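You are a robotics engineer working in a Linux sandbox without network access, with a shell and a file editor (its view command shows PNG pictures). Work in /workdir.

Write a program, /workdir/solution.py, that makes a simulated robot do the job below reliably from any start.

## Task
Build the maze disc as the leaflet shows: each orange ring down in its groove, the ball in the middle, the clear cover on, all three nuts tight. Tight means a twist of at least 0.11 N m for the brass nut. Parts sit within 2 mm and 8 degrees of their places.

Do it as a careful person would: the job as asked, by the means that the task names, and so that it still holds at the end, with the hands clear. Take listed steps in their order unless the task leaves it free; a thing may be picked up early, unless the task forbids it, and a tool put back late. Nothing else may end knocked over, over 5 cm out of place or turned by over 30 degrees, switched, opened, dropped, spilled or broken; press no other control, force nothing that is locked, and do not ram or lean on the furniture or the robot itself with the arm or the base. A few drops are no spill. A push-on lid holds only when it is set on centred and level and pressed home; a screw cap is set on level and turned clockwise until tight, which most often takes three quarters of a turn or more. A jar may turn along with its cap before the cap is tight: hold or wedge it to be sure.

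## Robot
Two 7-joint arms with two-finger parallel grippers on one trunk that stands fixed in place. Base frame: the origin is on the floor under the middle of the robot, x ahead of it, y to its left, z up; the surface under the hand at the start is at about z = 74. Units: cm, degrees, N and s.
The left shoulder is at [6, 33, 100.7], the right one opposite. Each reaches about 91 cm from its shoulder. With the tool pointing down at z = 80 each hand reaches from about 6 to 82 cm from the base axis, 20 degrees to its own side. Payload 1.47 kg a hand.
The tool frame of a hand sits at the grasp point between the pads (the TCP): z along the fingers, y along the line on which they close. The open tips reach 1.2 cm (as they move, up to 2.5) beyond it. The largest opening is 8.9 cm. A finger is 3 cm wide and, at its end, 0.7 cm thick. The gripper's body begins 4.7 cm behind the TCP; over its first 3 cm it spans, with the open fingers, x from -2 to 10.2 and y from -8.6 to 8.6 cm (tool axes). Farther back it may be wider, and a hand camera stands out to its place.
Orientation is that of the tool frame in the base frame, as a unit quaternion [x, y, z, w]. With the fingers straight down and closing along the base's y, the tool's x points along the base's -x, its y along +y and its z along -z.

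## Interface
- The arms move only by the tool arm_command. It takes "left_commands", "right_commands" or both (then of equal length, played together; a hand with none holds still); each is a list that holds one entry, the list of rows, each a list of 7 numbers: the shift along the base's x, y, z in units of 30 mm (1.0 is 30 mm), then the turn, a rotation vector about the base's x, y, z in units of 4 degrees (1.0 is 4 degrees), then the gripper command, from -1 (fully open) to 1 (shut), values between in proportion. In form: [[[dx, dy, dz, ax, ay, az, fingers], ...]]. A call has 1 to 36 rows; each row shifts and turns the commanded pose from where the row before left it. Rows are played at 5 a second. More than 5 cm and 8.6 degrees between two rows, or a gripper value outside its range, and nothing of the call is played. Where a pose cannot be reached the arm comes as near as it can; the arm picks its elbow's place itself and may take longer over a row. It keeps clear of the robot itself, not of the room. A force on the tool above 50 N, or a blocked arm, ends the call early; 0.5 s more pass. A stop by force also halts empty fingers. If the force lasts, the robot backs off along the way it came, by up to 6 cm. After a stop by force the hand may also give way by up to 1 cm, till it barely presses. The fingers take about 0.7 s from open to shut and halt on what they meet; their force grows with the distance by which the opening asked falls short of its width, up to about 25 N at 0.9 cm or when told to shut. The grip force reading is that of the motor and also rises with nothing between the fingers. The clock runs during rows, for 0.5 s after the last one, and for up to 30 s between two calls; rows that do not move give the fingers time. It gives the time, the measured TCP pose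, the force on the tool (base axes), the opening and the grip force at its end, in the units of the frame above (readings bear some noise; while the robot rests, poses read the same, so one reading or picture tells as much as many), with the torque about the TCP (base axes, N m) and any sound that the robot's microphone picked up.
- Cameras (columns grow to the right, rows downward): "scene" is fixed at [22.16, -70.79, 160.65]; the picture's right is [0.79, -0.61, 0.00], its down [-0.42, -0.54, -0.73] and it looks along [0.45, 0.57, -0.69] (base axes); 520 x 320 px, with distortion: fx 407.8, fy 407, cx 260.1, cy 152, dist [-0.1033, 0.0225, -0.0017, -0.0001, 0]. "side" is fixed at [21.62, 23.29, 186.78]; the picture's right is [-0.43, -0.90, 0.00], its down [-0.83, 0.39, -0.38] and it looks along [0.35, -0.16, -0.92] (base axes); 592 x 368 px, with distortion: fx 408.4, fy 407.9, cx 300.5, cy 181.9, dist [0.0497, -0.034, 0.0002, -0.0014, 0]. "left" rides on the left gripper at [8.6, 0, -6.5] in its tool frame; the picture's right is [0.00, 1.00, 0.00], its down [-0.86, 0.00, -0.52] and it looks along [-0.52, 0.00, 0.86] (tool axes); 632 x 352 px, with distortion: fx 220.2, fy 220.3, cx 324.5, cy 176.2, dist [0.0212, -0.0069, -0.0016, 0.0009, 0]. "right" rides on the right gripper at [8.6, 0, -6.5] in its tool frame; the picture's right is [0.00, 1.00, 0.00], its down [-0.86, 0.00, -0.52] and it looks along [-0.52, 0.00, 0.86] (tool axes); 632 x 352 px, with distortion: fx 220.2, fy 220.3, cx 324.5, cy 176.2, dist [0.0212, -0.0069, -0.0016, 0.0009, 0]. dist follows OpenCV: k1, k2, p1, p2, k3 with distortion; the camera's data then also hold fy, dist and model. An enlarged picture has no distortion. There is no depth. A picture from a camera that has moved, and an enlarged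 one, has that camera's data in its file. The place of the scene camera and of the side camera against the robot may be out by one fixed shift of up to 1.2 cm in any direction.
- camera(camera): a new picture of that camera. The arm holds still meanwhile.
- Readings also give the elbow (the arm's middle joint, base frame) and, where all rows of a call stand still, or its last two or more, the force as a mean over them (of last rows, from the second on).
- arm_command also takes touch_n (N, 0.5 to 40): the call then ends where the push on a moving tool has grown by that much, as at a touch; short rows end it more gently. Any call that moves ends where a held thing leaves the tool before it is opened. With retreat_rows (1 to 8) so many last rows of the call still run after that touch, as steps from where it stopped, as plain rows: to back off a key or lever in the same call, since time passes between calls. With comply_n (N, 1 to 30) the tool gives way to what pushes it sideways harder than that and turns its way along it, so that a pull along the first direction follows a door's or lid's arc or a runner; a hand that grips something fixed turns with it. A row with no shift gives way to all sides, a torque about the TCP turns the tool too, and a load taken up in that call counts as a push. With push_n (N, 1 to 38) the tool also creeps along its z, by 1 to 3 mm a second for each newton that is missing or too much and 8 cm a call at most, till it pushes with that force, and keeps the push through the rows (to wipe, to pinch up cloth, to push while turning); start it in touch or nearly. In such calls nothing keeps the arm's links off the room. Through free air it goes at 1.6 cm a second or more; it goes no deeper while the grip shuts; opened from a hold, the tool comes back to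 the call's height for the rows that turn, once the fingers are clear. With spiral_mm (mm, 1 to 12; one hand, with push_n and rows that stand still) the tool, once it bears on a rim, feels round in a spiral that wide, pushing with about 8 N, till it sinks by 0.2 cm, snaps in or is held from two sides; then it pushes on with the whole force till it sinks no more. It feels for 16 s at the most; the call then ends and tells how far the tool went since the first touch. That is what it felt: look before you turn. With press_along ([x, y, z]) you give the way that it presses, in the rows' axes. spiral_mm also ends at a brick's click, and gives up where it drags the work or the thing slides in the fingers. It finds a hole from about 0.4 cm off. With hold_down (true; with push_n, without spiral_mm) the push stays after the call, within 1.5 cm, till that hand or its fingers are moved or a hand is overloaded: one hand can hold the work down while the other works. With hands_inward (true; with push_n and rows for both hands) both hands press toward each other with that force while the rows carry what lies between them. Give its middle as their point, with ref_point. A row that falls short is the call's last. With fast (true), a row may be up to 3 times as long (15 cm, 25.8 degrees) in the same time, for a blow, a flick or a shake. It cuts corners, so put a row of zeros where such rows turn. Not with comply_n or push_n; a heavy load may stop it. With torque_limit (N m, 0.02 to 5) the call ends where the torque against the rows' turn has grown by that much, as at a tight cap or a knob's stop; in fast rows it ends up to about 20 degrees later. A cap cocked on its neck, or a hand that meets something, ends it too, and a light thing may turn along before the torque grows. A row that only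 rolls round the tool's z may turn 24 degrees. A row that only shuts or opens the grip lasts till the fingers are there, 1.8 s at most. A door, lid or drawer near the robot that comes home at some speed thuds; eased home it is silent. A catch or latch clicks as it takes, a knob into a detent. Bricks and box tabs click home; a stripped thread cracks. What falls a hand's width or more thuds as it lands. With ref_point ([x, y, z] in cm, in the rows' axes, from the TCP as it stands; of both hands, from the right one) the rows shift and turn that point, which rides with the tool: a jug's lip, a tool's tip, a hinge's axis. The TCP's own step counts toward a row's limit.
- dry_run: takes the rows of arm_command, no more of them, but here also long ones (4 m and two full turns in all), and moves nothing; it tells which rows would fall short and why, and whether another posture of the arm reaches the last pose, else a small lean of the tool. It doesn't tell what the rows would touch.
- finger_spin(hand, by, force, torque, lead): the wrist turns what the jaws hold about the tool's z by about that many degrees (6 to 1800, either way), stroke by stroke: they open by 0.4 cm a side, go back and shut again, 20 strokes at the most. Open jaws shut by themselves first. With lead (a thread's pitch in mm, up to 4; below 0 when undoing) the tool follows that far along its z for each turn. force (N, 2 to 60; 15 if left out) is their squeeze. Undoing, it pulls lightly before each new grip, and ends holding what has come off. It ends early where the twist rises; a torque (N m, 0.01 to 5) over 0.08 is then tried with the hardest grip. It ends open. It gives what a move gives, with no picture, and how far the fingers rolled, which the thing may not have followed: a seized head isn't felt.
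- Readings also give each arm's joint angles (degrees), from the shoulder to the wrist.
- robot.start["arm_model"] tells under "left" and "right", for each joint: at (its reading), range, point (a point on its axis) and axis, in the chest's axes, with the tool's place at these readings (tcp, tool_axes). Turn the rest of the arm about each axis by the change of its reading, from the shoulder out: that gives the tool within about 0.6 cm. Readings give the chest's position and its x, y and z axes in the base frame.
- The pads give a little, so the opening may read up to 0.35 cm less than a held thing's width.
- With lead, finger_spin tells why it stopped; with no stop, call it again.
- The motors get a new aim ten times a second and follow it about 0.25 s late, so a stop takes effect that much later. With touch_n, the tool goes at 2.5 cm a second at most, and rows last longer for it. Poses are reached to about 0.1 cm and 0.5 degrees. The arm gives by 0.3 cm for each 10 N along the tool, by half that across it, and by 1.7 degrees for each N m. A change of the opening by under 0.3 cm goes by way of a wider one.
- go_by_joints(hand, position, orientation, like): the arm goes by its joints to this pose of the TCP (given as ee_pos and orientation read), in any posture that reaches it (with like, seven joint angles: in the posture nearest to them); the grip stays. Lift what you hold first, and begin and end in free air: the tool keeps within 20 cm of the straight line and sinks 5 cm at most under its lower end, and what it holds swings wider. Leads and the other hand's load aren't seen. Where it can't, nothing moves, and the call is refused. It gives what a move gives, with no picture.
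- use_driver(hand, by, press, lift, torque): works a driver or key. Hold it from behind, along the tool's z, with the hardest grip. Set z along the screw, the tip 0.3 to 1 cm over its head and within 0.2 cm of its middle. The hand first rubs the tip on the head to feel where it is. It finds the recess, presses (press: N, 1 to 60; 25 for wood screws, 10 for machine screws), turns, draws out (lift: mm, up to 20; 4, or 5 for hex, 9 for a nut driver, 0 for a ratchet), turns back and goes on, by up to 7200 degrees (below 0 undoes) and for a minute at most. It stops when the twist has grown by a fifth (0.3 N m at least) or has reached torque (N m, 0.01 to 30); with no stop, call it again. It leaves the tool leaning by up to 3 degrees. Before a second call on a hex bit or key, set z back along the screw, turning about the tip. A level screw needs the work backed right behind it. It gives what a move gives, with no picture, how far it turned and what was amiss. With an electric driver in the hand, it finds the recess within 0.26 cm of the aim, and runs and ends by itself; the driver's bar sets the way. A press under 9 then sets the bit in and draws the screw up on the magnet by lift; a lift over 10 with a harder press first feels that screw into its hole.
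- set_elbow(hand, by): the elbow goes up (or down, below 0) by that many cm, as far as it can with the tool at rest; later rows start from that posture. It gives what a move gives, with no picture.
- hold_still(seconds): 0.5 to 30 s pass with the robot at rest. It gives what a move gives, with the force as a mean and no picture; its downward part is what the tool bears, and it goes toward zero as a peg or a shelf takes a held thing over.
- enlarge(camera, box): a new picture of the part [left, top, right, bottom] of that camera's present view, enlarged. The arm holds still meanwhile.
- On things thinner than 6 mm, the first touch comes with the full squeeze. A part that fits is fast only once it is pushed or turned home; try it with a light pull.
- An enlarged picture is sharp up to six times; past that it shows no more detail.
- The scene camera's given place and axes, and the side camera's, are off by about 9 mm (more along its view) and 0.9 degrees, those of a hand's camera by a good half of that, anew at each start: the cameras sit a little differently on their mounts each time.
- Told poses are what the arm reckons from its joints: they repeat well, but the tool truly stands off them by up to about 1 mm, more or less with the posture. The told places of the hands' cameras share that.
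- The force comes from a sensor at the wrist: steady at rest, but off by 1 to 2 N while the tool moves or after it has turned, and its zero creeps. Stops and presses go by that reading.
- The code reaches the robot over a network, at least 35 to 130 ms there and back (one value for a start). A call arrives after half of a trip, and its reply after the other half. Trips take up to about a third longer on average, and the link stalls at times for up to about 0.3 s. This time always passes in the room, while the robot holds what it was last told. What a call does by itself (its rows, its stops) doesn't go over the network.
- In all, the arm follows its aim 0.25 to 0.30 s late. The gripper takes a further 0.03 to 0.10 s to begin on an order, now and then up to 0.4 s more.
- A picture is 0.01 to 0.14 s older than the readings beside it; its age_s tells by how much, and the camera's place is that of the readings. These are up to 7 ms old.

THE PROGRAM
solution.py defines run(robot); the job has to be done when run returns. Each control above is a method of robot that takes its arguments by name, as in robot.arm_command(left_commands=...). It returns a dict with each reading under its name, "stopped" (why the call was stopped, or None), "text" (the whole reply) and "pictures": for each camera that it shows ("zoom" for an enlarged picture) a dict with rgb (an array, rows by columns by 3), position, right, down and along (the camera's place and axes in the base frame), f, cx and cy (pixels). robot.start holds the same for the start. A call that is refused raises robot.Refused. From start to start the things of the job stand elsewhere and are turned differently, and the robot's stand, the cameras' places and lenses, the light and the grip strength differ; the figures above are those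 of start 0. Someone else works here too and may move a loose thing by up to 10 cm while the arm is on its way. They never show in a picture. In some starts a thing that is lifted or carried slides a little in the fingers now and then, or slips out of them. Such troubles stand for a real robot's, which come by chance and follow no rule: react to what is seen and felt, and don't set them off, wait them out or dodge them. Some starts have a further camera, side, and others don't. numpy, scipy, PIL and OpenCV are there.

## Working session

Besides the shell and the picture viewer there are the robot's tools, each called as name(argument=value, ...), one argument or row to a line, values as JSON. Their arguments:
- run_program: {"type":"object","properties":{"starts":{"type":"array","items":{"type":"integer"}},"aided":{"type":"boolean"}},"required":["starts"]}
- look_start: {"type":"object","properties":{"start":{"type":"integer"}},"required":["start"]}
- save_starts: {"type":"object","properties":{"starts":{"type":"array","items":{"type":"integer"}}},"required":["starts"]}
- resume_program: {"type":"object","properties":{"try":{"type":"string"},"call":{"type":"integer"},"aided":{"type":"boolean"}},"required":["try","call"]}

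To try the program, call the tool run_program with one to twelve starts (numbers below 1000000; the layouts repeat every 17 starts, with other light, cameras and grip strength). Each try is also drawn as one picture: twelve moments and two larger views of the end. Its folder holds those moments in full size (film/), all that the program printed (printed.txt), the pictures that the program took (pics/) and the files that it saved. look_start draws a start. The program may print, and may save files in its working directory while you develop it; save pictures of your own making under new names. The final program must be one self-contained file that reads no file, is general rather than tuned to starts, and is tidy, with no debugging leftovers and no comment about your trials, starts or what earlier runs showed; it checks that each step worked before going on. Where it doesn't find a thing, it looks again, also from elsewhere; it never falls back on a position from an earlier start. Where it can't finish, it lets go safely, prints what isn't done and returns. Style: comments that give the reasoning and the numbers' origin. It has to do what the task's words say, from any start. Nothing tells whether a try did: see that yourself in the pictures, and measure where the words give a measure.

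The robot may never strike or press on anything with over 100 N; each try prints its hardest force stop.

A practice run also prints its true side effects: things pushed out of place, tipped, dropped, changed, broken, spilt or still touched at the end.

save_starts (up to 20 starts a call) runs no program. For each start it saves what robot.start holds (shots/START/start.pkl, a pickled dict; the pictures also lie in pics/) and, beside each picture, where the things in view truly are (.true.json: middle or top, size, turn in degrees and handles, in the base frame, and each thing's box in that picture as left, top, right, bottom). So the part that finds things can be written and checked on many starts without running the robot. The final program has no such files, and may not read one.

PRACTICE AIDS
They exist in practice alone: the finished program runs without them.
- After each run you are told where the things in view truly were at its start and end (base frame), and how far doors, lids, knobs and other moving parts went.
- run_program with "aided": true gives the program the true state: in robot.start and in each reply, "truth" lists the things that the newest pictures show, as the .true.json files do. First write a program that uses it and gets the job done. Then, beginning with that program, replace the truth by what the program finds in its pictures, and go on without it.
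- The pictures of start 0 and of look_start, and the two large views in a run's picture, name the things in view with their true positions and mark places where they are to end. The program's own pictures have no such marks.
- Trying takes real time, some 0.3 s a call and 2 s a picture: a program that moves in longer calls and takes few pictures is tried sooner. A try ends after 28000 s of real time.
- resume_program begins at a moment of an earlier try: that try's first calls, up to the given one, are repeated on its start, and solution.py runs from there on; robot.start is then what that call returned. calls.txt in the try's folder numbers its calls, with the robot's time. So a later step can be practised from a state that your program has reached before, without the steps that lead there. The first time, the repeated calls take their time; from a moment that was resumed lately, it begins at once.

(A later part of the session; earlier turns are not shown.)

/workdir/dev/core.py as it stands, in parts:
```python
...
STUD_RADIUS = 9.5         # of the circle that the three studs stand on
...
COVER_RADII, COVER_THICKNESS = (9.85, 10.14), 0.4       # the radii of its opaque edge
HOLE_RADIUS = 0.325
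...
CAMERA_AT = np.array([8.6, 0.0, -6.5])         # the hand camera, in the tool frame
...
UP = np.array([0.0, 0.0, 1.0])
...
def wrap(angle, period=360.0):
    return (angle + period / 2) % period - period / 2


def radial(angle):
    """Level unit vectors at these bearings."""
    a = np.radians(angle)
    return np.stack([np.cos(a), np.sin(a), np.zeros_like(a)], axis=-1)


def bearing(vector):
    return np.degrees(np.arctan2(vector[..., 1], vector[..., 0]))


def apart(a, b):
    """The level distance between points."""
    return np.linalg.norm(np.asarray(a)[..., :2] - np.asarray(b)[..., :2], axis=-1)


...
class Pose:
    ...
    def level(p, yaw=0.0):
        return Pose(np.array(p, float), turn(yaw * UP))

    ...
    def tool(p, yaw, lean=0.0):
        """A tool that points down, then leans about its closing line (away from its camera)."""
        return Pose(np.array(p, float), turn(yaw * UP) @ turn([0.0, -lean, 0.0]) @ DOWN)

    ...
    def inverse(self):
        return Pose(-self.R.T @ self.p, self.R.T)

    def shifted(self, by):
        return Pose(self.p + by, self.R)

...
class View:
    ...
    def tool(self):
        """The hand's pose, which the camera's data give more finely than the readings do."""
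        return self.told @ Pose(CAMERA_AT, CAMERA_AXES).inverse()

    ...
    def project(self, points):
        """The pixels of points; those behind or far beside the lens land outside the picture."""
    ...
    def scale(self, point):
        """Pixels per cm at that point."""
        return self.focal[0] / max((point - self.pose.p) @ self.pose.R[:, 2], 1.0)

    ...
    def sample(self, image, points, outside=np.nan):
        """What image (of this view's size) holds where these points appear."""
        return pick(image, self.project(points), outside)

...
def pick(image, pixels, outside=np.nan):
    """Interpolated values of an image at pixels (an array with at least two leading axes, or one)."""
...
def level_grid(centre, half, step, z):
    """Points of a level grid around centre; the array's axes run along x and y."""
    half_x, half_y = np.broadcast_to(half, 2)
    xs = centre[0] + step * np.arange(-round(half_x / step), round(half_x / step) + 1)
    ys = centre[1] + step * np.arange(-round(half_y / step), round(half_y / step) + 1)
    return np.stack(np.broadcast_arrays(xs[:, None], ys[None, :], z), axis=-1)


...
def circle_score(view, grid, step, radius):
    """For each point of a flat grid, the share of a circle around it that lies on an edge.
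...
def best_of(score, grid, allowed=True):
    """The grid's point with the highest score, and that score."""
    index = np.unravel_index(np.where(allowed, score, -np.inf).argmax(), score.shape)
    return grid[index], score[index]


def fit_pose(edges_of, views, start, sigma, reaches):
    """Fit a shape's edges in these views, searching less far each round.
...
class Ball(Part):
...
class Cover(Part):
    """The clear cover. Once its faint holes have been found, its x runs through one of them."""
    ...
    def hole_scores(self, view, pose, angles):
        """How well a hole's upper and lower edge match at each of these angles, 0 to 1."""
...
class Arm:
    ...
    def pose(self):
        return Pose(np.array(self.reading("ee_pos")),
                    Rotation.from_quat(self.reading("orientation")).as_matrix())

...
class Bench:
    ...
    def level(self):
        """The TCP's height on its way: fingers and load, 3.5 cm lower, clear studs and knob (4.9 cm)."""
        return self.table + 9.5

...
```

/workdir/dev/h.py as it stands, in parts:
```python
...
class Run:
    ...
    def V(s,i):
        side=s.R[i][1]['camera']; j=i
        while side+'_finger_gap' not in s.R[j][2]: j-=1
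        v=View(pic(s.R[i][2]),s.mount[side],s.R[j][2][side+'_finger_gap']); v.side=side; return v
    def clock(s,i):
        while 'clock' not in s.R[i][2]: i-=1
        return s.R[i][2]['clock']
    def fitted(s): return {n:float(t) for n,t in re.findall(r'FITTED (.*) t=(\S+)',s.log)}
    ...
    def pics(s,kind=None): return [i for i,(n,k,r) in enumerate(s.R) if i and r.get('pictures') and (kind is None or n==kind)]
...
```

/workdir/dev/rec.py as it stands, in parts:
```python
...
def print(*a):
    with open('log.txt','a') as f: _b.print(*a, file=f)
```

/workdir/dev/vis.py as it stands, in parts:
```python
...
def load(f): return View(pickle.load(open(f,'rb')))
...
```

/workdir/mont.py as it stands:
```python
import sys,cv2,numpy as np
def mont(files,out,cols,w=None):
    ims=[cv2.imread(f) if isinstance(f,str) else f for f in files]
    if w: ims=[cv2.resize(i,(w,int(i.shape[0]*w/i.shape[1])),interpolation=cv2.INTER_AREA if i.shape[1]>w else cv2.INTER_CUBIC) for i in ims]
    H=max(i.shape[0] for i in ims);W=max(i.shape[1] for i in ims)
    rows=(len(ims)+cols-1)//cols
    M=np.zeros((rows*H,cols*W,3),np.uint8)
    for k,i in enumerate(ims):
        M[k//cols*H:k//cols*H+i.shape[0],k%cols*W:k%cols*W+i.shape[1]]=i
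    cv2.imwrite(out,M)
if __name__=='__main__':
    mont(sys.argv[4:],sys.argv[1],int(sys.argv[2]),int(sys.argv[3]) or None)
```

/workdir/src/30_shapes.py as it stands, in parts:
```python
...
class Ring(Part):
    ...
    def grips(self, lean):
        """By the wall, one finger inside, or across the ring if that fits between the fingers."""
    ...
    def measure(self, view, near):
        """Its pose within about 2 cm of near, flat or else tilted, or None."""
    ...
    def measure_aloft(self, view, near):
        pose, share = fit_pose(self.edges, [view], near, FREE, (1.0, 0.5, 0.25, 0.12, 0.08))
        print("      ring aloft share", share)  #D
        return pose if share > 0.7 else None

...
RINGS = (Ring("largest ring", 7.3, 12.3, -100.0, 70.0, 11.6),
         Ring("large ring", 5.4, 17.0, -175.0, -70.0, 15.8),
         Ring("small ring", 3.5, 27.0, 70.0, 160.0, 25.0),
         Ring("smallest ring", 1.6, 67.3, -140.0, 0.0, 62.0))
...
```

run_program(
  starts=[63,64,65,66,67,68,69,70],
)

```text
start 63: the program ran to its end; ended at 884 s after 421 calls; force stops 0; side effects: none; picture: runs/014_start63/film.png
truly, at the start (base frame, cm): smallest maze ring middle [52.3, -31.2, 74.9], turned -123.0 degrees; small maze ring middle [88.1, 51.3, 74.9], turned 107.0 degrees; large maze ring middle [68.2, -33.7, 74.9], turned -111.0 degrees; largest maze ring middle [50.8, -11.9, 74.9], turned -44.0 degrees; clear cover middle [52.7, 49.0, 75.8], turned 97.0 degrees; brass nut middle [75.8, 26.3, 74.7], turned 28.0 degrees; brass nut middle [75.1, 37.5, 74.7], turned 138.0 degrees; brass nut middle [67.1, 27.3, 74.7], turned -121.0 degrees; maze dish middle [60.5, 12.0, 76.4], turned -90.0 degrees; lamp module middle [56.0, 70.0,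 76.1], turned -90.0 degrees; ball holder middle [73.5, -4.0, 74.6], turned -90.0 degrees; tower pole middle [55.0, 80.0, 76.9], turned -90.0 degrees
truly, at the end (base frame, cm): smallest maze ring middle [60.0, 11.8, 76.0], turned -89.0 degrees; small maze ring middle [60.4, 11.9, 76.0], turned -90.0 degrees; large maze ring middle [60.4, 12.4, 76.0], turned -90.0 degrees; largest maze ring middle [60.6, 12.0, 76.0], turned -90.0 degrees; steel ball middle [60.4, 12.1, 75.9], turned -115.0 degrees; clear cover middle [60.4, 12.1, 78.0], turned 31.0 degrees; brass nut middle [75.8, 26.3, 74.7], turned 28.0 degrees; brass nut middle [69.9, 12.1, 78.0], turned -1.0 degrees; brass nut middle [67.1, 27.3, 74.7], turned -121.0 degrees; lamp module middle [56.0, 70.0, 76.1], turned -90.0 degrees; tower pole middle [55.0, 80.0, 76.9], turned -90.0 degrees; lamp module middle [67.0, 69.0, 76.1], turned -90.0 degrees; cover rest middle [54.7, 38.7, 74.6], turned -84.0 degrees; tower lid middle [67.0, 79.5, 74.8], turned -90.0 degrees

start 64: the program ran to its end; ended at 1200 s after 400 calls; force stops 0; side effects: none; picture: runs/014_start64/film.png
truly, at the start (base frame, cm): smallest maze ring middle [56.5, -24.8, 74.9], turned -141.0 degrees; small maze ring middle [73.6, 61.4, 74.9], turned -100.0 degrees; large maze ring middle [74.5, -21.5, 74.9], turned 127.0 degrees; largest maze ring middle [48.0, -4.3, 74.9], turned -66.0 degrees; steel ball middle [62.7, -3.8, 74.6], turned 163.0 degrees; clear cover middle [55.0, 48.9, 76.1], turned 17.0 degrees; brass nut middle [66.1, 7.0, 74.7], turned 86.0 degrees; brass nut middle [74.7, 16.7, 74.7], turned 123.0 degrees; brass nut middle [76.0, 34.6, 74.7], turned -78.0 degrees; maze dish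 middle [60.5, 22.0, 76.4], turned -90.0 degrees; cover rest middle [58.3, 42.4, 74.6], turned -106.0 degrees; ball holder middle [73.5, 6.0, 74.6], turned -90.0 degrees
truly, at the end (base frame, cm): smallest maze ring middle [60.0, 21.9, 76.0], turned -89.0 degrees; small maze ring middle [60.5, 21.9, 76.0], turned -91.0 degrees; large maze ring middle [60.5, 22.4, 76.0], turned -90.0 degrees; largest maze ring middle [60.6, 22.0, 76.0], turned -90.0 degrees; steel ball middle [60.2, 21.9, 75.9], turned -135.0 degrees; clear cover middle [60.4, 22.0, 77.9], turned 29.0 degrees; brass nut middle [55.7, 13.9, 78.0], turned 77.0 degrees; brass nut middle [55.8, 30.2, 78.0], turned 119.0 degrees; brass nut middle [69.9, 21.9, 78.0], turned 148.0 degrees; lamp module middle [56.0, 80.0, 76.1], turned -90.0 degrees; tower pole middle [55.0, 90.0, 76.9], turned -90.0 degrees; peg carrier middle [40.5, -95.0, 78.5], turned -90.0 degrees; lamp module middle [67.0, 79.0, 76.1], turned -90.0 degrees; cover rest middle [58.3, 42.4, 74.6], turned -106.0 degrees; pallet plate middle [55.5, -95.0, 76.7], turned -90.0 degrees

start 65: the program ran to its end; ended at 964 s after 372 calls; force stops 0; side effects: none; picture: runs/014_start65/film.png
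truly, at the start (base frame, cm): smallest maze ring middle [46.4, -18.0, 74.9], turned -30.0 degrees; small maze ring middle [78.1, 60.8, 74.9], turned 103.0 degrees; large maze ring middle [81.3, -21.1, 74.9], turned 73.0 degrees; largest maze ring middle [59.0, -0.9, 74.9], turned 89.0 degrees; steel ball middle [68.4, -23.6, 74.6], turned 9.0 degrees; clear cover middle [55.4, 54.8, 75.6], turned -110.0 degrees; brass nut middle [75.2, 35.0, 74.7], turned 32.0 degrees; brass nut middle [66.5, 38.0, 74.7], turned 137.0 degrees; brass nut middle [72.3, 40.5, 74.7], turned 146.0 degrees; maze dish middle [60.5, 22.0, 76.4], turned -90.0 degrees; cover rest middle [55.4, 40.7, 74.6], turned -77.0 degrees; ball holder middle [73.5, 6.0, 74.6], turned -90.0 degrees
truly, at the end (base frame, cm): smallest maze ring middle [60.0, 21.9, 76.0], turned -90.0 degrees; small maze ring middle [60.4, 21.9, 76.0], turned -89.0 degrees; large maze ring middle [60.4, 22.5, 76.0], turned -90.0 degrees; largest maze ring middle [60.6, 22.0, 76.0], turned -89.0 degrees; steel ball middle [60.4, 22.1, 75.9], turned 71.0 degrees; clear cover middle [60.4, 22.0, 77.9], turned -89.0 degrees; brass nut middle [55.6, 30.1, 78.0], turned -31.0 degrees; brass nut middle [69.9, 22.2, 78.0], turned 37.0 degrees; brass nut middle [72.3, 40.5, 74.7], turned 146.0 degrees; lamp module middle [56.0, 80.0, 76.1], turned -90.0 degrees; tower pole middle [55.0, 90.0, 76.9], turned -90.0 degrees; peg carrier middle [40.5, -95.0, 78.5], turned -90.0 degrees; cover rest middle [55.4, 40.7, 74.6], turned -77.0 degrees; lamp module middle [67.0, 79.0, 76.1], turned -90.0 degrees; pallet plate middle [55.5, -95.0, 76.7], turned -90.0 degrees; tower lid middle [67.0, 89.5, 74.8], turned -90.0 degrees

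start 66: the program ran to its end; ended at 1258 s after 410 calls; force stops 0; side effects: none; picture: runs/014_start66/film.png
truly, at the start (base frame, cm): smallest maze ring middle [46.4, -34.5, 74.9], turned 141.0 degrees; small maze ring middle [85.5, 38.1, 74.9], turned -20.0 degrees; large maze ring middle [73.0, -31.1, 74.9], turned 0.0 degrees; largest maze ring middle [54.4, -11.5, 74.9], turned -129.0 degrees; steel ball middle [73.8, -11.6, 74.6], turned -123.0 degrees; clear cover middle [51.3, 39.7, 76.1], turned -28.0 degrees; brass nut middle [44.1, 14.4, 74.7], turned 172.0 degrees; brass nut middle [71.0, 24.3, 74.7], turned -1.0 degrees; brass nut middle [75.4, 27.4, 74.7], turned -72.0 degrees; lamp module middle [56.0, 70.0, 76.1], turned -90.0 degrees; tower pole middle [55.0, 80.0, 76.9], turned -90.0 degrees; lamp module middle [67.0, 69.0, 76.1], turned -90.0 degrees; tower lid middle [67.0, 79.5, 74.8], turned -90.0 degrees; cover rest middle [57.7, 38.8, 74.6], turned -112.0 degrees
truly, at the end (base frame, cm): smallest maze ring middle [60.0, 11.9, 76.0], turned -90.0 degrees; small maze ring middle [60.5, 11.9, 76.0], turned -91.0 degrees; large maze ring middle [60.4, 12.5, 76.0], turned -90.0 degrees; largest maze ring middle [60.6, 12.1, 76.0], turned -90.0 degrees; steel ball middle [60.4, 12.1, 75.9], turned -32.0 degrees; clear cover middle [60.5, 12.1, 77.9], turned -90.0 degrees; brass nut middle [69.9, 12.0, 78.0], turned 166.0 degrees; brass nut middle [55.7, 3.9, 78.0], turned -126.0 degrees; brass nut middle [55.8, 20.2, 78.0], turned -165.0 degrees; lamp module middle [56.0, 70.0, 76.1], turned -90.0 degrees; tower pole middle [55.0, 80.0, 76.9], turned -90.0 degrees; lamp module middle [67.0, 69.0, 76.1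], turned -90.0 degrees; tower lid middle [67.0, 79.5, 74.8], turned -90.0 degrees; cover rest middle [57.5, 38.8, 74.6], turned -112.0 degrees

start 67: the program ran to its end; ended at 1016 s after 398 calls; force stops 0; side effects: none; picture: runs/014_start67/film.png
truly, at the start (base frame, cm): smallest maze ring middle [59.2, -32.7, 74.9], turned -58.0 degrees; small maze ring middle [84.4, 44.9, 74.9], turned 95.0 degrees; large maze ring middle [59.2, -16.1, 74.9], turned -55.0 degrees; largest maze ring middle [38.1, -5.1, 74.9], turned 33.0 degrees; steel ball middle [67.4, -2.3, 74.6], turned -68.0 degrees; clear cover middle [52.6, 42.0, 76.1], turned 85.0 degrees; brass nut middle [76.4, 3.8, 74.7], turned 32.0 degrees; brass nut middle [67.3, 42.5, 74.7], turned 169.0 degrees; brass nut middle [73.1, 29.8, 74.7], turned -156.0 degrees; maze dish middle [60.5, 12.0, 76.4], turned -90.0 degrees; cover rest middle [56.1, 41.1, 74.6], turned -81.0 degrees; ball holder middle [73.5, -4.0, 74.6], turned -90.0 degrees
truly, at the end (base frame, cm): smallest maze ring middle [59.9, 11.9, 76.0], turned -90.0 degrees; small maze ring middle [60.4, 11.9, 76.0], turned -90.0 degrees; large maze ring middle [60.4, 12.4, 76.0], turned -90.0 degrees; largest maze ring middle [60.6, 12.1, 76.0], turned -90.0 degrees; steel ball middle [60.4, 12.0, 75.9], turned -9.0 degrees; clear cover middle [60.4, 12.0, 77.9], turned 30.0 degrees; brass nut middle [76.4, 3.8, 74.7], turned 32.0 degrees; brass nut middle [69.9, 12.1, 78.0], turned 93.0 degrees; brass nut middle [55.7, 20.2, 78.0], turned 141.0 degrees; lamp module middle [56.0, 70.0, 76.1], turned -90.0 degrees; lamp module middle [67.0, 69.0, 76.1], turned -90.0 degrees; cover rest middle [56.1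, 41.1, 74.6], turned -81.0 degrees

start 68: the program ran to its end; ended at 709 s after 441 calls; force stops 0; side effects: none; picture: runs/014_start68/film.png
truly, at the start (base frame, cm): smallest maze ring middle [38.8, -2.4, 74.9], turned 154.0 degrees; small maze ring middle [73.7, 38.8, 74.9], turned -110.0 degrees; large maze ring middle [72.8, -37.9, 74.9], turned -28.0 degrees; largest maze ring middle [52.2, -23.5, 74.9], turned -21.0 degrees; steel ball middle [76.3, -21.2, 74.6], turned 94.0 degrees; clear cover middle [50.4, 28.2, 76.1], turned -4.0 degrees; brass nut middle [76.6, 27.7, 74.7], turned 146.0 degrees; brass nut middle [66.0, 14.9, 74.7], turned 161.0 degrees; brass nut middle [73.5, 9.0, 74.7], turned 151.0 degrees; cover rest middle [55.0, 27.0, 74.6], turned -91.0 degrees; maze dish middle [60.5, 2.0, 76.4], turned -90.0 degrees
truly, at the end (base frame, cm): smallest maze ring middle [60.1, 1.9, 76.0], turned -89.0 degrees; small maze ring middle [60.6, 2.0, 76.0], turned -91.0 degrees; large maze ring middle [60.5, 2.4, 76.0], turned -90.0 degrees; largest maze ring middle [60.7, 2.0, 76.0], turned -91.0 degrees; clear cover middle [50.6, 28.5, 76.1], turned -3.0 degrees; brass nut middle [76.6, 27.7, 74.7], turned 146.0 degrees; brass nut middle [66.0, 14.9, 74.7], turned 161.0 degrees; brass nut middle [73.5, 9.0, 74.7], turned 151.0 degrees; tower pole middle [55.0, 70.0, 76.9], turned -90.0 degrees; lamp module middle [56.0, 60.0, 76.1], turned -90.0 degrees; lamp module middle [67.0, 59.0, 76.1], turned -90.0 degrees; tower lid middle [67.0, 69.5, 74.8], turned -90.0 degrees

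start 69: the program ran to its end; ended at 1150 s after 384 calls; force stops 0; side effects: none; picture: runs/014_start69/film.png
truly, at the start (base frame, cm): smallest maze ring middle [55.3, -42.2, 74.9], turned -139.0 degrees; small maze ring middle [72.0, 31.0, 74.9], turned -57.0 degrees; large maze ring middle [83.4, -28.1, 74.9], turned 177.0 degrees; largest maze ring middle [51.5, -19.7, 74.9], turned 89.0 degrees; clear cover middle [52.0, 28.1, 76.1], turned 100.0 degrees; brass nut middle [47.2, -2.1, 74.7], turned -66.0 degrees; brass nut middle [85.7, 31.7, 74.7], turned -101.0 degrees; brass nut middle [73.1, 45.7, 74.7], turned 92.0 degrees; maze dish middle [60.5, 2.0, 76.4], turned -90.0 degrees; cover rest middle [56.4, 26.4, 74.6], turned -101.0 degrees
truly, at the end (base frame, cm): smallest maze ring middle [60.0, 1.9, 76.0], turned -88.0 degrees; small maze ring middle [60.5, 1.9, 76.0], turned -89.0 degrees; large maze ring middle [60.4, 2.4, 76.0], turned -88.0 degrees; largest maze ring middle [60.5, 2.1, 76.0], turned -88.0 degrees; steel ball middle [60.2, 2.2, 75.9], turned -101.0 degrees; clear cover middle [60.4, 2.2, 77.9], turned 32.0 degrees; brass nut middle [69.9, 2.3, 78.0], turned -131.0 degrees; brass nut middle [55.5, 10.1, 78.0], turned 167.0 degrees; brass nut middle [56.0, -6.3, 78.0], turned 27.0 degrees; tower pole middle [55.0, 70.0, 76.9], turned -90.0 degrees; lamp module middle [56.0, 60.0, 76.1], turned -90.0 degrees; lamp module middle [67.0, 59.0, 76.1], turned -90.0 degrees; tower lid middle [67.0, 69.5, 74.8], turned -90.0 degrees

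start 70: the program ran to its end; ended at 717 s after 432 calls; force stops 0; side effects: none; picture: runs/014_start70/film.png
truly, at the start (base frame, cm): smallest maze ring middle [72.4, -11.7, 74.9], turned 87.0 degrees; small maze ring middle [84.2, 63.3, 74.9], turned -116.0 degrees; large maze ring middle [76.2, -23.7, 74.9], turned -75.0 degrees; largest maze ring middle [46.5, -6.6, 74.9], turned 129.0 degrees; steel ball middle [45.5, 13.0, 74.6], turned 35.0 degrees; clear cover middle [54.3, 44.3, 76.1], turned 161.0 degrees; brass nut middle [71.9, 48.4, 74.7], turned -61.0 degrees; brass nut middle [72.8, 62.1, 74.7], turned 83.0 degrees; brass nut middle [70.9, 37.8, 74.7], turned -164.0 degrees; lamp module middle [56.0, 75.0, 76.1], turned -90.0 degrees; tower pole middle [55.0, 85.0, 76.9], turned -90.0 degrees; maze dish middle [60.5, 17.0, 76.4], turned -90.0 degrees; ball holder middle [73.5, 1.0, 74.6], turned -90.0 degrees; cover rest middle [55.8, 45.8, 74.6], turned -99.0 degrees
truly, at the end (base frame, cm): smallest maze ring middle [60.1, 16.8, 76.0], turned -90.0 degrees; small maze ring middle [60.5, 16.8, 76.0], turned -90.0 degrees; large maze ring middle [60.5, 17.3, 76.0], turned -90.0 degrees; largest maze ring middle [60.6, 16.9, 76.0], turned -90.0 degrees; clear cover middle [54.6, 44.0, 76.1], turned 161.0 degrees; brass nut middle [71.9, 48.4, 74.7], turned -61.0 degrees; brass nut middle [72.8, 62.1, 74.7], turned 83.0 degrees; brass nut middle [70.9, 37.8, 74.7], turned -164.0 degrees; lamp module middle [56.0, 75.0, 76.1], turned -90.0 degrees; tower pole middle [55.0, 85.0, 76.9], turned -90.0 degrees; cover rest middle [55.8, 45.8, 74.6], turned -99.0 degrees; lamp module middle [67.0, 74.0, 76.1], turned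 -90.0 degrees; tower lid middle [67.0, 84.5, 74.8], turned -90.0 degrees; peg carrier middle [40.5, -100.0, 78.5], turned -90.0 degrees; pallet plate middle [55.5, -100.0, 76.7], turned -90.0 degrees
```

```bash
cd /workdir; for s in 63 64 65 66 67 68 69 70; do echo "== $s"; grep "Trying\|Stopped\|not down\|Not fitted\|is built\|    ball \|cover check\|holes" runs/014_start$s/log.txt | grep -v share | cut -c1-150; done
```

```text
== 63
The large ring is not down in its groove.
    ball [0.3 1.5 0. ]
      holes 66.8 0.20526574617607543 0.06047596375724615
Trying again: the cover has slid in the fingers.
      holes 66.9 0.19637575700124027 0.1045637154808883
Trying again: the cover has slid in the fingers.
      holes 67.0 0.17895404635558218 0.06322236528773711
Trying again: the cover has slid in the fingers.
      holes 66.4 0.19751227667359472 0.0879589325981436
Trying again: the cover has slid in the fingers.
      holes 66.2 0.1892511446923551 0.01887446143888493
    cover check [-0.4  -0.55  0.53 -0.14  0.26  0.  ] 0.7346153846153847
Stopped: nut 1 did not come tight on the cover (the twist at the wrist rose to the torque asked for).
Not fitted: nut 1, nut 2, nut 3.
== 64
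Trying again: the left hand did not get to its aim (stopped in row 11 (left hand): the held thing left the tool; the commanded pose is now the measure
    ball [ 0.9 -0.3  0. ]
      holes 107.7 0.1388107851764772 0.009597002985378071
Trying again: the cover has slid in the fingers.
      holes 107.60000000000001 0.173411973287092 0.010602433952363498
    cover check [ 0.63  0.39  0.03 -0.12  0.27 -0.  ] 0.4860557768924303
The maze disc is built and its nuts are tight.
== 65
The large ring is not down in its groove.
    ball [0.6 0.6 0. ]
      holes 100.10000000000001 0.22984852029453534 0.0004312827562258329
    cover check [ 0.13  0.07  0.04 -0.05  0.27  0.  ] 0.5891472868217055
Stopped: nut 2 did not come tight on the cover (the twist at the wrist rose to the torque asked for).
Not fitted: nut 2, nut 3.
== 66
Trying again: the right hand did not get to its aim (stopped in row 1 (right hand): the held thing left the tool; the commanded pose is now the measur
    ball [1.5 0.  0. ]
      holes 61.5 0.2589038018888407 0.0
      holes 2.0 0.3859910565800777 0.0
    cover check [ 0.48  0.06 -0.13  0.31  0.04  0.  ] 0.6351931330472103
The maze disc is built and its nuts are tight.
== 67
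The large ring is not down in its groove.
Trying again: the large ring has slid in the fingers.
Trying again: the fingers did not close on the smallest ring.
    ball [ 1.5 -0.3  0. ]
      holes 54.800000000000004 0.44551421668342833 9.387835422650658e-06
      holes 0.8 0.4663135372918876 1.998929932615378e-05
    cover check [-0.47 -1.04  0.35  0.21  0.06  0.  ] 0.7056451612903226
Stopped: nut 2 did not come tight on the cover (the twist at the wrist rose to the torque asked for).
Not fitted: nut 2, nut 3.
== 68
Trying again: the fingers did not close on the large ring.
Trying again: the left hand did not get to its aim (stopped in row 6 (left hand): the held thing left the tool; the commanded pose is now the measured
    ball [ 0.6 -0.   0. ]
      holes 86.30000000000001 0.10774474955838546 0.0
Trying again: the cover has slid in the fingers.
      holes 86.2 0.0813685781206667 0.0
Trying again: the cover has slid in the fingers.
      holes 86.30000000000001 0.1090466931228981 0.0
Trying again: the cover has slid in the fingers.
      holes 86.30000000000001 0.09297119298933762 0.0
Trying again: the cover has slid in the fingers.
      holes 86.10000000000001 0.11406800898775166 0.0
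Trying again: the cover has slid in the fingers.
      holes 86.30000000000001 0.11832280185512153 0.0
Trying again: the cover has slid in the fingers.
      holes 86.80000000000001 0.09936097273349825 0.0
Trying again: the cover has slid in the fingers.
      holes 87.10000000000001 0.10354290856789578 0.0
Trying again: the cover has slid in the fingers.
Stopped: the cover could not be fitted in eight attempts.
Not fitted: cover, nut 1, nut 2, nut 3.
== 69
    ball [-0.6 -0.3  0. ]
      holes 70.0 0.30176954428539005 0.0
    cover check [-0.41  0.28  0.02  0.03  0.    0.  ] 0.6549019607843137
The maze disc is built and its nuts are tight.
== 70
    ball [0.9 0.9 0. ]
      holes 10.3 0.15844617138886344 0.0474693970400564
Trying again: the cover has slid in the fingers.
      holes 10.200000000000001 0.1225881958387251 0.06118928812417873
Trying again: the cover has slid in the fingers.
      holes 10.3 0.14076719634769605 0.06615698593413372
Trying again: the cover has slid in the fingers.
      holes 10.3 0.12567674444868435 0.0607395572055382
Trying again: the cover has slid in the fingers.
      holes 10.4 0.13520952408823877 0.06882736134182725
Trying again: the cover has slid in the fingers.
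      holes 10.4 0.13557252588699945 0.05221016607049338
Trying again: the cover has slid in the fingers.
      holes 10.4 0.16247451528163448 0.06895188563282356
Trying again: the cover has slid in the fingers.
      holes 10.5 0.1371825800008549 0.07135364531398988
Trying again: the cover has slid in the fingers.
Stopped: the cover could not be fitted in eight attempts.
Not fitted: cover, nut 1, nut 2, nut 3.
```

```bash
cd /workdir && for s in 63 65 67; do echo "== $s"; sed -n '/FITTED cover/,$p' runs/014_start$s/log.txt | grep -v "settle\|share\|look" | cut -c1-200; done
```

```text
== 63
FITTED cover t=686.1
  take nut 1 left at [75.06 37.52 77.  ] lean 0 winding 206 slack 3.3 t=688.2
    grip False 1.96 2.0 27.6 [ 0.11  0.34 -0.59]
    gauge (array([ 0.42,  0.27, -0.32]), array([-0.45, -0.18,  0.09]))
    confirm 0.9 0.09927824666019469
      stud [-0.6  -0.15  0.  ] 0.9206071
    touch [ 0.14  0.13 -4.86]
    spiral stopped in row 3 (left hand): it sank and bears again, or is held from two sides; the commanded pose is now the measured one [ 0.31 -0.02 -5.05]
    spin None 1030.0 [-0.08  1.24  2.53] None [  -1.8   54.1   32.1   69.8  -29.1   62.6 -157.9]
    spin None 1080.0 [-0.48  1.84  1.53] None [  -2.4   54.1   32.8   70.4  -29.8   62.4 -157.5]
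    spin the twist at the wrist rose to the torque asked for 84.0 [0.28 1.33 1.34] None [  6.4  50.9  18.4  70.7 -16.9  59.8 -80.7]
    nut check [-1.12 -3.12  3.17 -2.17 -2.78 -0.  ]
Stopped: nut 1 did not come tight on the cover (the twist at the wrist rose to the torque asked for).
Not fitted: nut 1, nut 2, nut 3.
== 65
FITTED cover t=587.3
  take nut 1 left at [66.43 38.08 76.96] lean 0 winding 220 slack 11.8 t=589.4
    grip False 2.01 2.0 25.4 [0.42 0.13 0.21]
    gauge (array([0.06, 0.38, 0.68]), array([-0.04, -0.06,  0.08]))
    confirm 0.95 0.05016760820479227
      stud [-0.15 -0.6   0.  ] 0.9812736
    touch [-0.62  0.25 -5.01]
    spiral stopped in row 3 (left hand): it sank and bears again, or is held from two sides; the commanded pose is now the measured one [-0.6   0.16 -5.1 ]
    spin None 1070.0 [-0.41 -0.11  1.4 ] None [ -15.    51.2   36.1   77.7  -30.9   60.8 -159.7]
    spin None 1080.0 [ 0.25  0.77 -1.  ] None [ -13.5   51.2   34.1   76.8  -29.3   61.1 -161.5]
    spin the twist at the wrist rose to the torque asked for 40.0 [ 0.87  0.23 -0.91] None [ 8.5 45.5  1.5 78.3 -0.6 56.3  0.9]
    nut check [-0.13  0.71 -1.06 -0.03  0.02  0.  ]
FITTED nut 1 t=772.4
  take nut 2 left at [75.21 35.06 76.96] lean 0 winding 238 slack 3.2 t=774.5
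    grip False 2.01 2.0 26.0 [ 0.02 -0.27 -0.79]
    gauge (array([-0.53, -0.28, -0.61]), array([ 0.15,  0.32, -0.41]))
    confirm 0.9354838709677419 0.0421339458996657
      stud [ 0.  -0.3  0. ] 0.98680043
    touch [-0.31 -0.56 -4.93]
    spiral None [-0.12 -0.4  -5.43]
    spin None 1130.0 [-0.65 -1.09  2.37] None [ -44.    28.1   49.5  120.4  -30.6   44.9 -175.3]
    spin the twist at the wrist rose to the torque asked for 1029.0 [-0.04 -0.7   2.97] None [ -30.4   22.5   34.7  121.1  -19.    41.8 -120.1]
    nut check [-4.93 -5.67  5.96 -0.2  -0.25  0.  ]
Stopped: nut 2 did not come tight on the cover (the twist at the wrist rose to the torque asked for).
Not fitted: nut 2, nut 3.
== 67
FITTED cover t=629.0
  take nut 1 left at [67.2  42.64 76.91] lean 0 winding 156 slack 10.5 t=631.3
    grip False 1.99 2.0 28.1 [0.12 0.04 0.51]
    gauge (array([-0.02, -0.24,  0.73]), array([-0.14,  0.12,  0.17]))
    confirm 1.0 0.03594528193919321
      stud [-0.3 -0.3  0. ] 0.59865737
    touch [ 0.37 -0.11 -1.88]
    spiral None [-0.43  0.61 -6.28]
    spin None 1050.0 [-0.08  1.58  0.22] None [  -4.    55.9   35.6   69.3  -31.5   63.4 -165.6]
    spin None 1070.0 [-0.35  2.   -1.98] None [  -3.    55.5   33.6   69.2  -29.2   63.  -157.4]
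    spin the twist at the wrist rose to the torque asked for 85.0 [-0.11  1.89 -2.07] None [  5.8  52.1  18.6  69.5 -15.2  60.4 -77.5]
    nut check [-0.74 -0.03 -0.84  0.    0.55 -0.  ]
FITTED nut 1 t=825.2
  take nut 2 left at [73.01 29.91 76.91] lean 0 winding 228 slack 5.4 t=827.5
    grip False 1.95 2.0 27.7 [-0.28 -0.54 -0.39]
    gauge (array([-0.4 , -0.69, -0.58]), array([ 0.02,  0.32, -0.13]))
    confirm 0.95 0.062131875716414764
      stud [ 0.3  -0.15  0.  ] 0.97467375
    touch [-0.22 -0.07 -5.1 ]
    spiral None [-0.03 -0.16 -5.7 ]
    spin None 1120.0 [ 0.68 -0.76  2.41] None [ -22.9   26.5   38.9  117.8  -23.2   42.9 -174.8]
    spin the twist at the wrist rose to the torque asked for 1029.0 [0.29 0.13 2.5 ] None [ -13.9   23.8   29.1  118.1  -15.7   41.6 -119.1]
    nut check [-5.38 -4.05  5.8  -0.47 -0.    0.  ]
Stopped: nut 2 did not come tight on the cover (the twist at the wrist rose to the torque asked for).
Not fitted: nut 2, nut 3.
```

```bash
cd /workdir/dev && cat > b1.py <<'EOF'
from h import *
core.print=lambda *a:None
tiles=[]
for st in range(63,71):
    r=Run(f'014_start{st}'); F=r.fitted()
    i=[i for i in r.pics() if r.clock(i)<=F['ball']+.05][-1]
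    v=r.V(i); ball=Ball(); pocket=r.dish.shifted(-.2*UP)
    p=ball.measure(v,pocket)
    ring,sh=fit_pose(RINGS[3].upper_edges,[v],r.dish@RINGS[3].seats[0],np.array([.3,.3,.01,.02,.02,3]),(.16,.12,.08))
    print(st,i,(p.p-r.dish.p)*10,(ring.p-r.dish.p)*10,round(sh,2),v.pose.p-r.dish.p)
    g=level_grid(r.dish.p,2.2,.011,r.dish.p[2]+.4)
    im=v.sample(v.rgb,g,0)[::-1,::-1,::-1].astype(np.uint8).copy()
    c=200-np.array([(p.p-r.dish.p)[1],(p.p-r.dish.p)[0]])/.011
    cv2.circle(im,tuple(int(x) for x in c),int(.6/.011),(255,0,0),1)
    tiles.append(im)
cv2.imwrite('o.png',np.vstack([np.hstack(tiles[:4]),np.hstack(tiles[4:])]))
EOF
python3 b1.py; python3 - <<'EOF'
import pickle,glob
f=open(glob.glob('/workdir/runs/008_start0*/rec.pkl')[0],'rb'); n,k,r=pickle.load(f); print(r.get('truth',[])[:2])
EOF
cat /workdir/shots/*/pics/000_scene.true.json 2>/dev/null | head -c 600
```

```text
63 289 [ 0.6  1.5 -2. ] [ 0.72  0.3  -3.02] 0.92 [ 0.3  -0.64 18.84]
64 276 [ 0.3  0.3 -2. ] [ 0.91  0.72 -3.01] 0.98 [-0.5   0.1  19.85]
65 292 [ 0.3  0.6 -2. ] [ 0.28  0.26 -2.99] 0.99 [ 0.16  0.56 19.06]
66 291 [ 0.9  0.3 -2. ] [ 0.59  0.61 -3.  ] 1.0 [-0.42 -0.03 18.63]
67 314 [ 1.2 -0.3 -2. ] [ 0.01 -0.37 -3.02] 0.99 [ 0.16 -0.06 18.56]
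68 274 [ 0.6  0.9 -2. ] [ 1.27  0.16 -3.09] 0.98 [ 0.6  -0.13 19.29]
69 268 [-0.6 -0.3 -2. ] [ 1.07 -0.13 -3.01] 0.99 [ 0.19  0.35 18.85]
70 264 [ 1.2  0.6 -2. ] [ 0.6  -0.31 -3.03] 0.98 [-0.16  0.1  18.11]
[{'name': 'smallest maze ring', 'centre': [38.8, -2.4, 74.9], 'size': [3.9, 4.0, 1.8], 'yaw': 154.0, 'tilt': 0, 'foot_top_z': [74.0, 75.8]}, {'name': 'small maze ring', 'centre': [73.7, 38.8, 74.9], 'size': [7.6, 7.4, 1.8], 'yaw': -110.0, 'tilt': 0, 'foot_top_z': [74.0, 75.8]}]
{"time_s": 0.0, "things": [{"name": "smallest maze ring", "centre": [38.8, -2.4, 74.9], "size": [3.9, 4.0, 1.8], "yaw": 154.0, "tilt": 0, "foot_top_z": [74.0, 75.8], "box": [146, 211, 162, 226]}, {"name": "small maze ring", "centre": [73.7, 38.8, 74.9], "size": [7.6, 7.4, 1.8], "yaw": -110.0, "tilt": 0, "foot_top_z": [74.0, 75.8], "box": [191, 89, 200, 99]}, {"name": "large maze ring", "centre": [72.8, -37.9, 74.9], "size": [11.9, 11.2, 1.8], "yaw": -28.0, "tilt": 0, "foot_top_z": [74.0, 75.8], "box": [320, 222, 366, 264]}, {"name": "largest maze ring", "centre": [52.2, -23.5, 74.9], "size": [
```

View /workdir/dev/o.png

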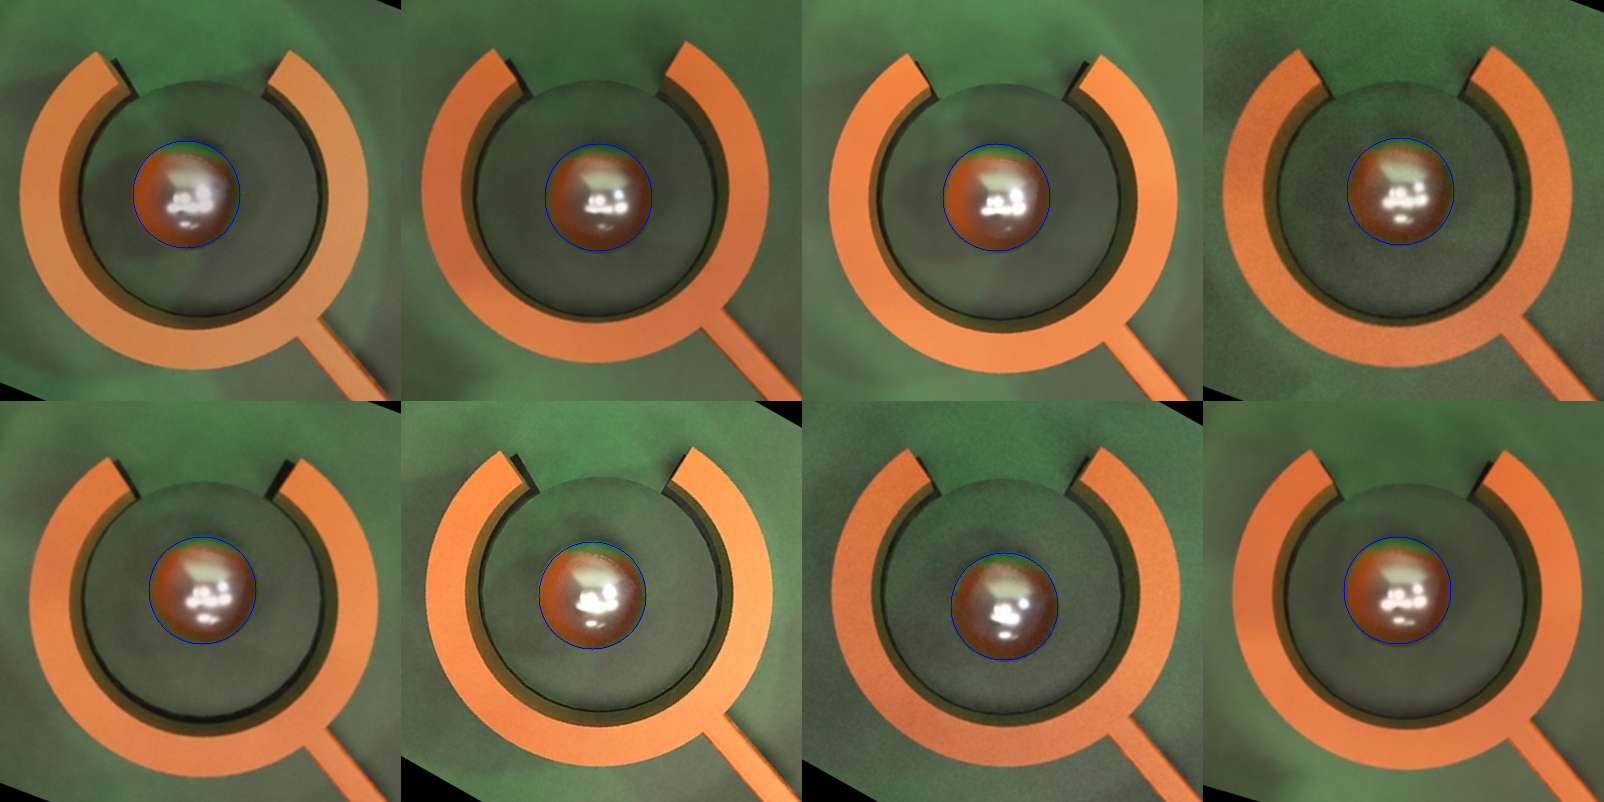

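```bash
cd /workdir/dev && cat > c1.py <<'EOF'
from h import *
core.print=lambda *a:None
def cover_sets(r):
    """groups of 1+6 pictures"""
    F=r.fitted(); I=[i for i in r.pics() if r.clock(i)>F['ball']+.05]
    return [I[k:k+7] for k in range(len(I)-6) if I[k+6]-I[k]==6 and r.R[I[k+1]][0]=='enlarge']
def held_of(r,G):
    v=r.V(G[0]); c=Cover(); near=v.tool@c.grips(0)[0].hand.inverse()
    p=c.measure_aloft(v,near); return v.tool.inverse()@p
if __name__=='__main__':
    rows=[]
    for st in (63,68,70,67):
        r=Run(f'014_start{st}'); G=cover_sets(r)[0]; held=held_of(r,G); c=Cover()
        lens=bearing(held.inverse()(CAMERA_AT)); tot=np.zeros(1200); per=[]
        for i,first in zip(G[1:],round(lens)+np.array([30,70,110,-70,-110,-150])):
            v=r.V(i); a=first+np.arange(0,40,.1); s=c.hole_scores(v,v.tool@held,a); per.append((v,a,s)); tot[np.round(a*10).astype(int)%1200]+=np.maximum(s-.2,0)
        best=tot.argmax()/10; row=[]
        for v,a,s in per:
            k=np.where(abs(wrap(a-best,120))<.05)[0]
            if len(k):
                uv=v.project((v.tool@held)(9.5*radial(a[k[0]])+.2*UP)); print(st,round(a[k[0]]-lens),s[k[0]].round(2),v.scale((v.tool@held)(9.5*radial(a[k[0]]))).round())
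                im=cv2.getRectSubPix(v.rgb[...,::-1].copy(),(200,160),tuple(map(float,uv))); row.append(cv2.resize(im,None,fx=2,fy=2).clip(0,255).astype(np.uint8))
        rows.append(np.hstack(row[:2]))
    cv2.imwrite('o.png',np.vstack([np.hstack(rows[:2]),np.hstack(rows[2:])]))
EOF
python3 c1.py
```

```text
63 67 0.45 46.0
63 -53 0.06 51.0
68 102 0.36 52.0
68 -138 0.0 77.0
70 129 0.0 83.0
70 -111 0.43 89.0
67 69 0.42 44.0
67 -51 0.54 51.0
```

View /workdir/dev/o.png

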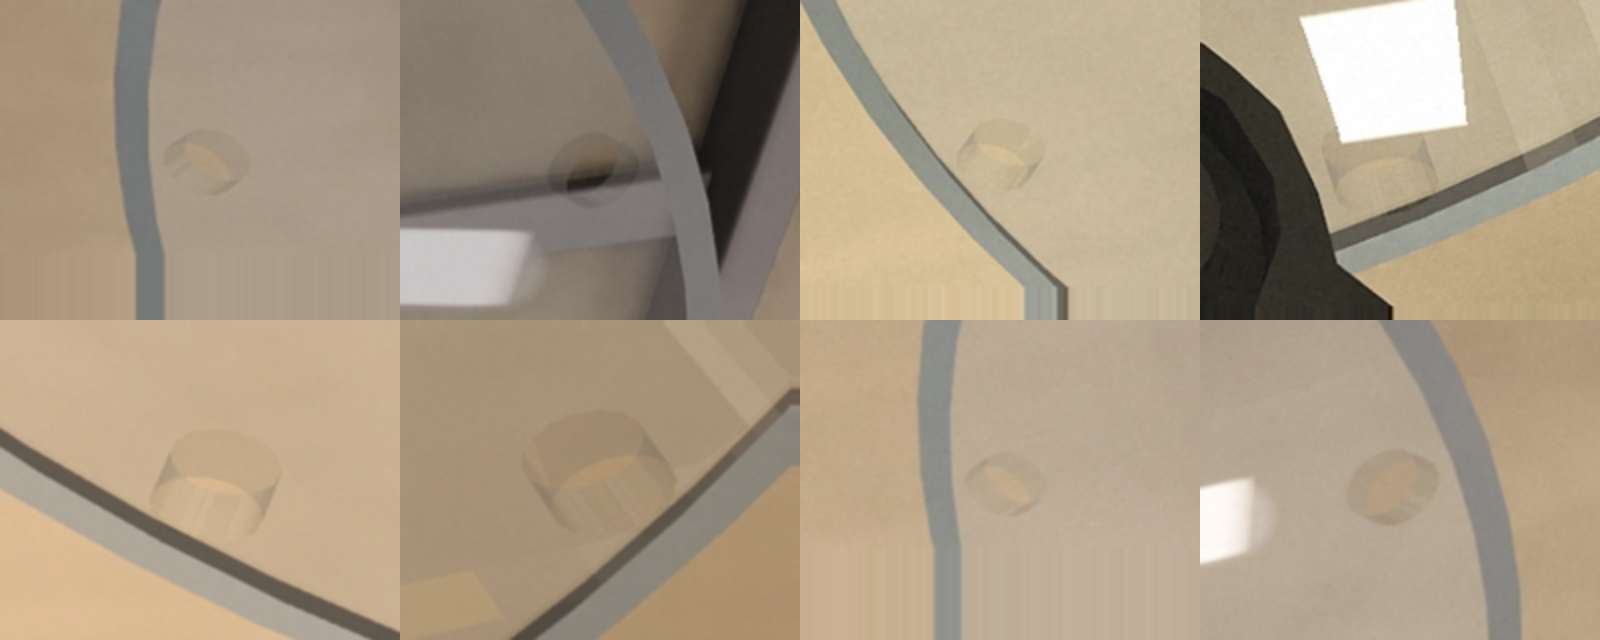

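```bash
cd /workdir/dev && cat > c2.py <<'EOF'
from c1 import *
import pickle
data=[]
for st in range(63,71):
    r=Run(f'014_start{st}')
    for G in cover_sets(r)[:2]:
        try: held=held_of(r,G)
        except Exception as e: print('skip',st); continue
        data.append((st,held,[r.V(i) for i in G[1:]]))
def scores(c,view,pose,angles,mask,size,mode):
    step, middle = 0.03, (angles[0] + angles[-1]) / 2
    stretch = pose @ Pose.level(STUD_RADIUS * radial(middle), middle)
    places = stretch.inverse()(pose(STUD_RADIUS * radial(angles)))[:, :2]
    half = np.round((abs(places).max(axis=0) + 0.7) / step)
    view=copy.copy(view)
    if not mask: view.hidden=np.zeros((view.height,view.width),np.uint8)
    if mode=='chroma':
        L=np.log(view.rgb+20); view.rgb=(150*(L-L.mean(axis=2,keepdims=True))).astype(np.float32)
    if mode=='mix':
        L=np.log(view.rgb+20); view.rgb=(150*(L-.7*L.mean(axis=2,keepdims=True))).astype(np.float32)
    score = sum(circle_score(view, stretch(level_grid((0, 0), half * step, step, z)), step, HOLE_RADIUS) for z in (0.0, COVER_THICKNESS)) / 2
    score = ndimage.maximum_filter1d(score, size, axis=0)
    return pick(score, (places / step + half)[:, ::-1])
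for mask,size,mode in ((1,5,''),(0,5,''),(0,9,''),(0,9,'chroma'),(0,9,'mix')):
    out=[]
    for st,held,V in data:
        lens=bearing(held.inverse()(CAMERA_AT)); tot=np.zeros(1200); 
        for v,first in zip(V,round(lens)+np.array([30,70,110,-70,-110,-150])):
            a=first+np.arange(0,40,.1); s=scores(None,v,v.tool@held,a,mask,size,mode); 
            tot[np.round(a*10).astype(int)%1200]+=np.maximum(ndimage.maximum_filter1d(s,7)-.15,0)
        tot=ndimage.gaussian_filter1d(tot,3,mode='wrap'); t=np.arange(1200)/10; b=t[tot.argmax()]
        out.append('%.2f/%.2f'%(tot.max(),tot[abs(wrap(t-b,120))>3].max()))
    print(mask,size,mode,*out)
EOF
python3 c2.py
```

```text
1 5  0.36/0.12 0.37/0.18 0.24/0.07 0.26/0.06 0.32/0.05 0.49/0.02 0.57/0.03 0.69/0.03 0.67/0.03 0.20/0.03 0.16/0.04 0.52/0.00 0.24/0.11 0.21/0.12
0 5  0.36/0.12 0.37/0.18 0.52/0.07 0.54/0.06 0.32/0.05 0.49/0.10 0.57/0.07 0.69/0.07 0.67/0.11 0.20/0.08 0.26/0.06 0.52/0.07 0.37/0.13 0.43/0.17
0 9  0.48/0.12 0.47/0.18 0.54/0.07 0.56/0.06 0.32/0.07 0.52/0.14 0.72/0.08 0.77/0.10 0.75/0.12 0.28/0.09 0.38/0.07 0.60/0.10 0.41/0.17 0.49/0.19
0 9 chroma 0.32/0.11 0.32/0.13 0.41/0.01 0.41/0.02 0.22/0.07 0.44/0.02 0.52/0.04 0.57/0.02 0.58/0.01 0.24/0.05 0.36/0.06 0.40/0.02 0.39/0.15 0.46/0.13
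0 9 mix 0.44/0.13 0.44/0.17 0.48/0.02 0.48/0.03 0.29/0.07 0.53/0.12 0.69/0.07 0.71/0.08 0.70/0.07 0.24/0.07 0.37/0.05 0.59/0.11 0.41/0.15 0.47/0.13
```

```bash
cd /workdir/dev && cat > c3.py <<'EOF'
from c1 import *
res=[]
for st in range(63,71):
    r=Run(f'014_start{st}'); G=cover_sets(r)[0]; held=held_of(r,G); c=Cover()
    lens=bearing(held.inverse()(CAMERA_AT)); tot=np.zeros(1200); per=[]
    for i,first in zip(G[1:],round(lens)+np.array([30,70,110,-70,-110,-150])):
        v=r.V(i); v.hidden=np.zeros((v.height,v.width),np.uint8); a=first+np.arange(0,40,.1); s=c.hole_scores(v,v.tool@held,a); per.append((v,a,s)); tot[np.round(a*10).astype(int)%1200]+=np.maximum(s-.2,0)
    best=tot.argmax()/10
    for v,a,s in per:
        k=np.where(abs(wrap(a-best,120))<.05)[0]
        if len(k):
            P=(v.tool@held)@Pose.level(9.5*radial(a[k[0]]),a[k[0]]); o=[]
            for R in (.29,.31,.33,.35,.37):
                g=level_grid((0,0),.8,.02,0)
                sc=sum(circle_score(v,P(g+z*UP),.02,R) for z in (0,.4))/2; p,b=best_of(sc,g,apart(g,(0,0))<.3); o.append((b,p))
            p=max(o,key=lambda x:x[0])[1]
            print(st,round(a[k[0]]-lens),*['%.2f'%b for b,_ in o],p[:2]*10)
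EOF
python3 c3.py
```

```text
63 67 0.26 0.36 0.40 0.34 0.30 [-0.4  0.4]
63 -53 0.29 0.35 0.31 0.18 0.14 [-1.  -0.6]
64 107 0.30 0.38 0.40 0.32 0.32 [0. 1.]
64 -133 0.37 0.49 0.49 0.38 0.30 [ 0.2 -0.2]
65 100 0.37 0.49 0.47 0.36 0.34 [0. 0.]
65 -140 0.12 0.10 0.12 0.15 0.15 [-0.4 -2.8]
66 77 0.18 0.25 0.28 0.25 0.24 [-0.2  0.6]
66 -43 0.38 0.45 0.41 0.37 0.27 [-0.8  0. ]
67 69 0.31 0.36 0.37 0.33 0.31 [-0.8  0.2]
67 -51 0.43 0.49 0.47 0.38 0.32 [-0.8 -0.2]
68 102 0.25 0.33 0.37 0.29 0.24 [ 0.  -0.2]
68 -138 0.34 0.28 0.26 0.30 0.33 [-1.8 -0.6]
69 85 0.21 0.29 0.34 0.28 0.24 [0.  1.4]
69 -35 0.43 0.53 0.47 0.38 0.30 [-0.8  0.2]
70 129 0.35 0.36 0.39 0.33 0.25 [0.4 1.2]
70 -111 0.38 0.41 0.45 0.36 0.26 [0.  0.2]
```

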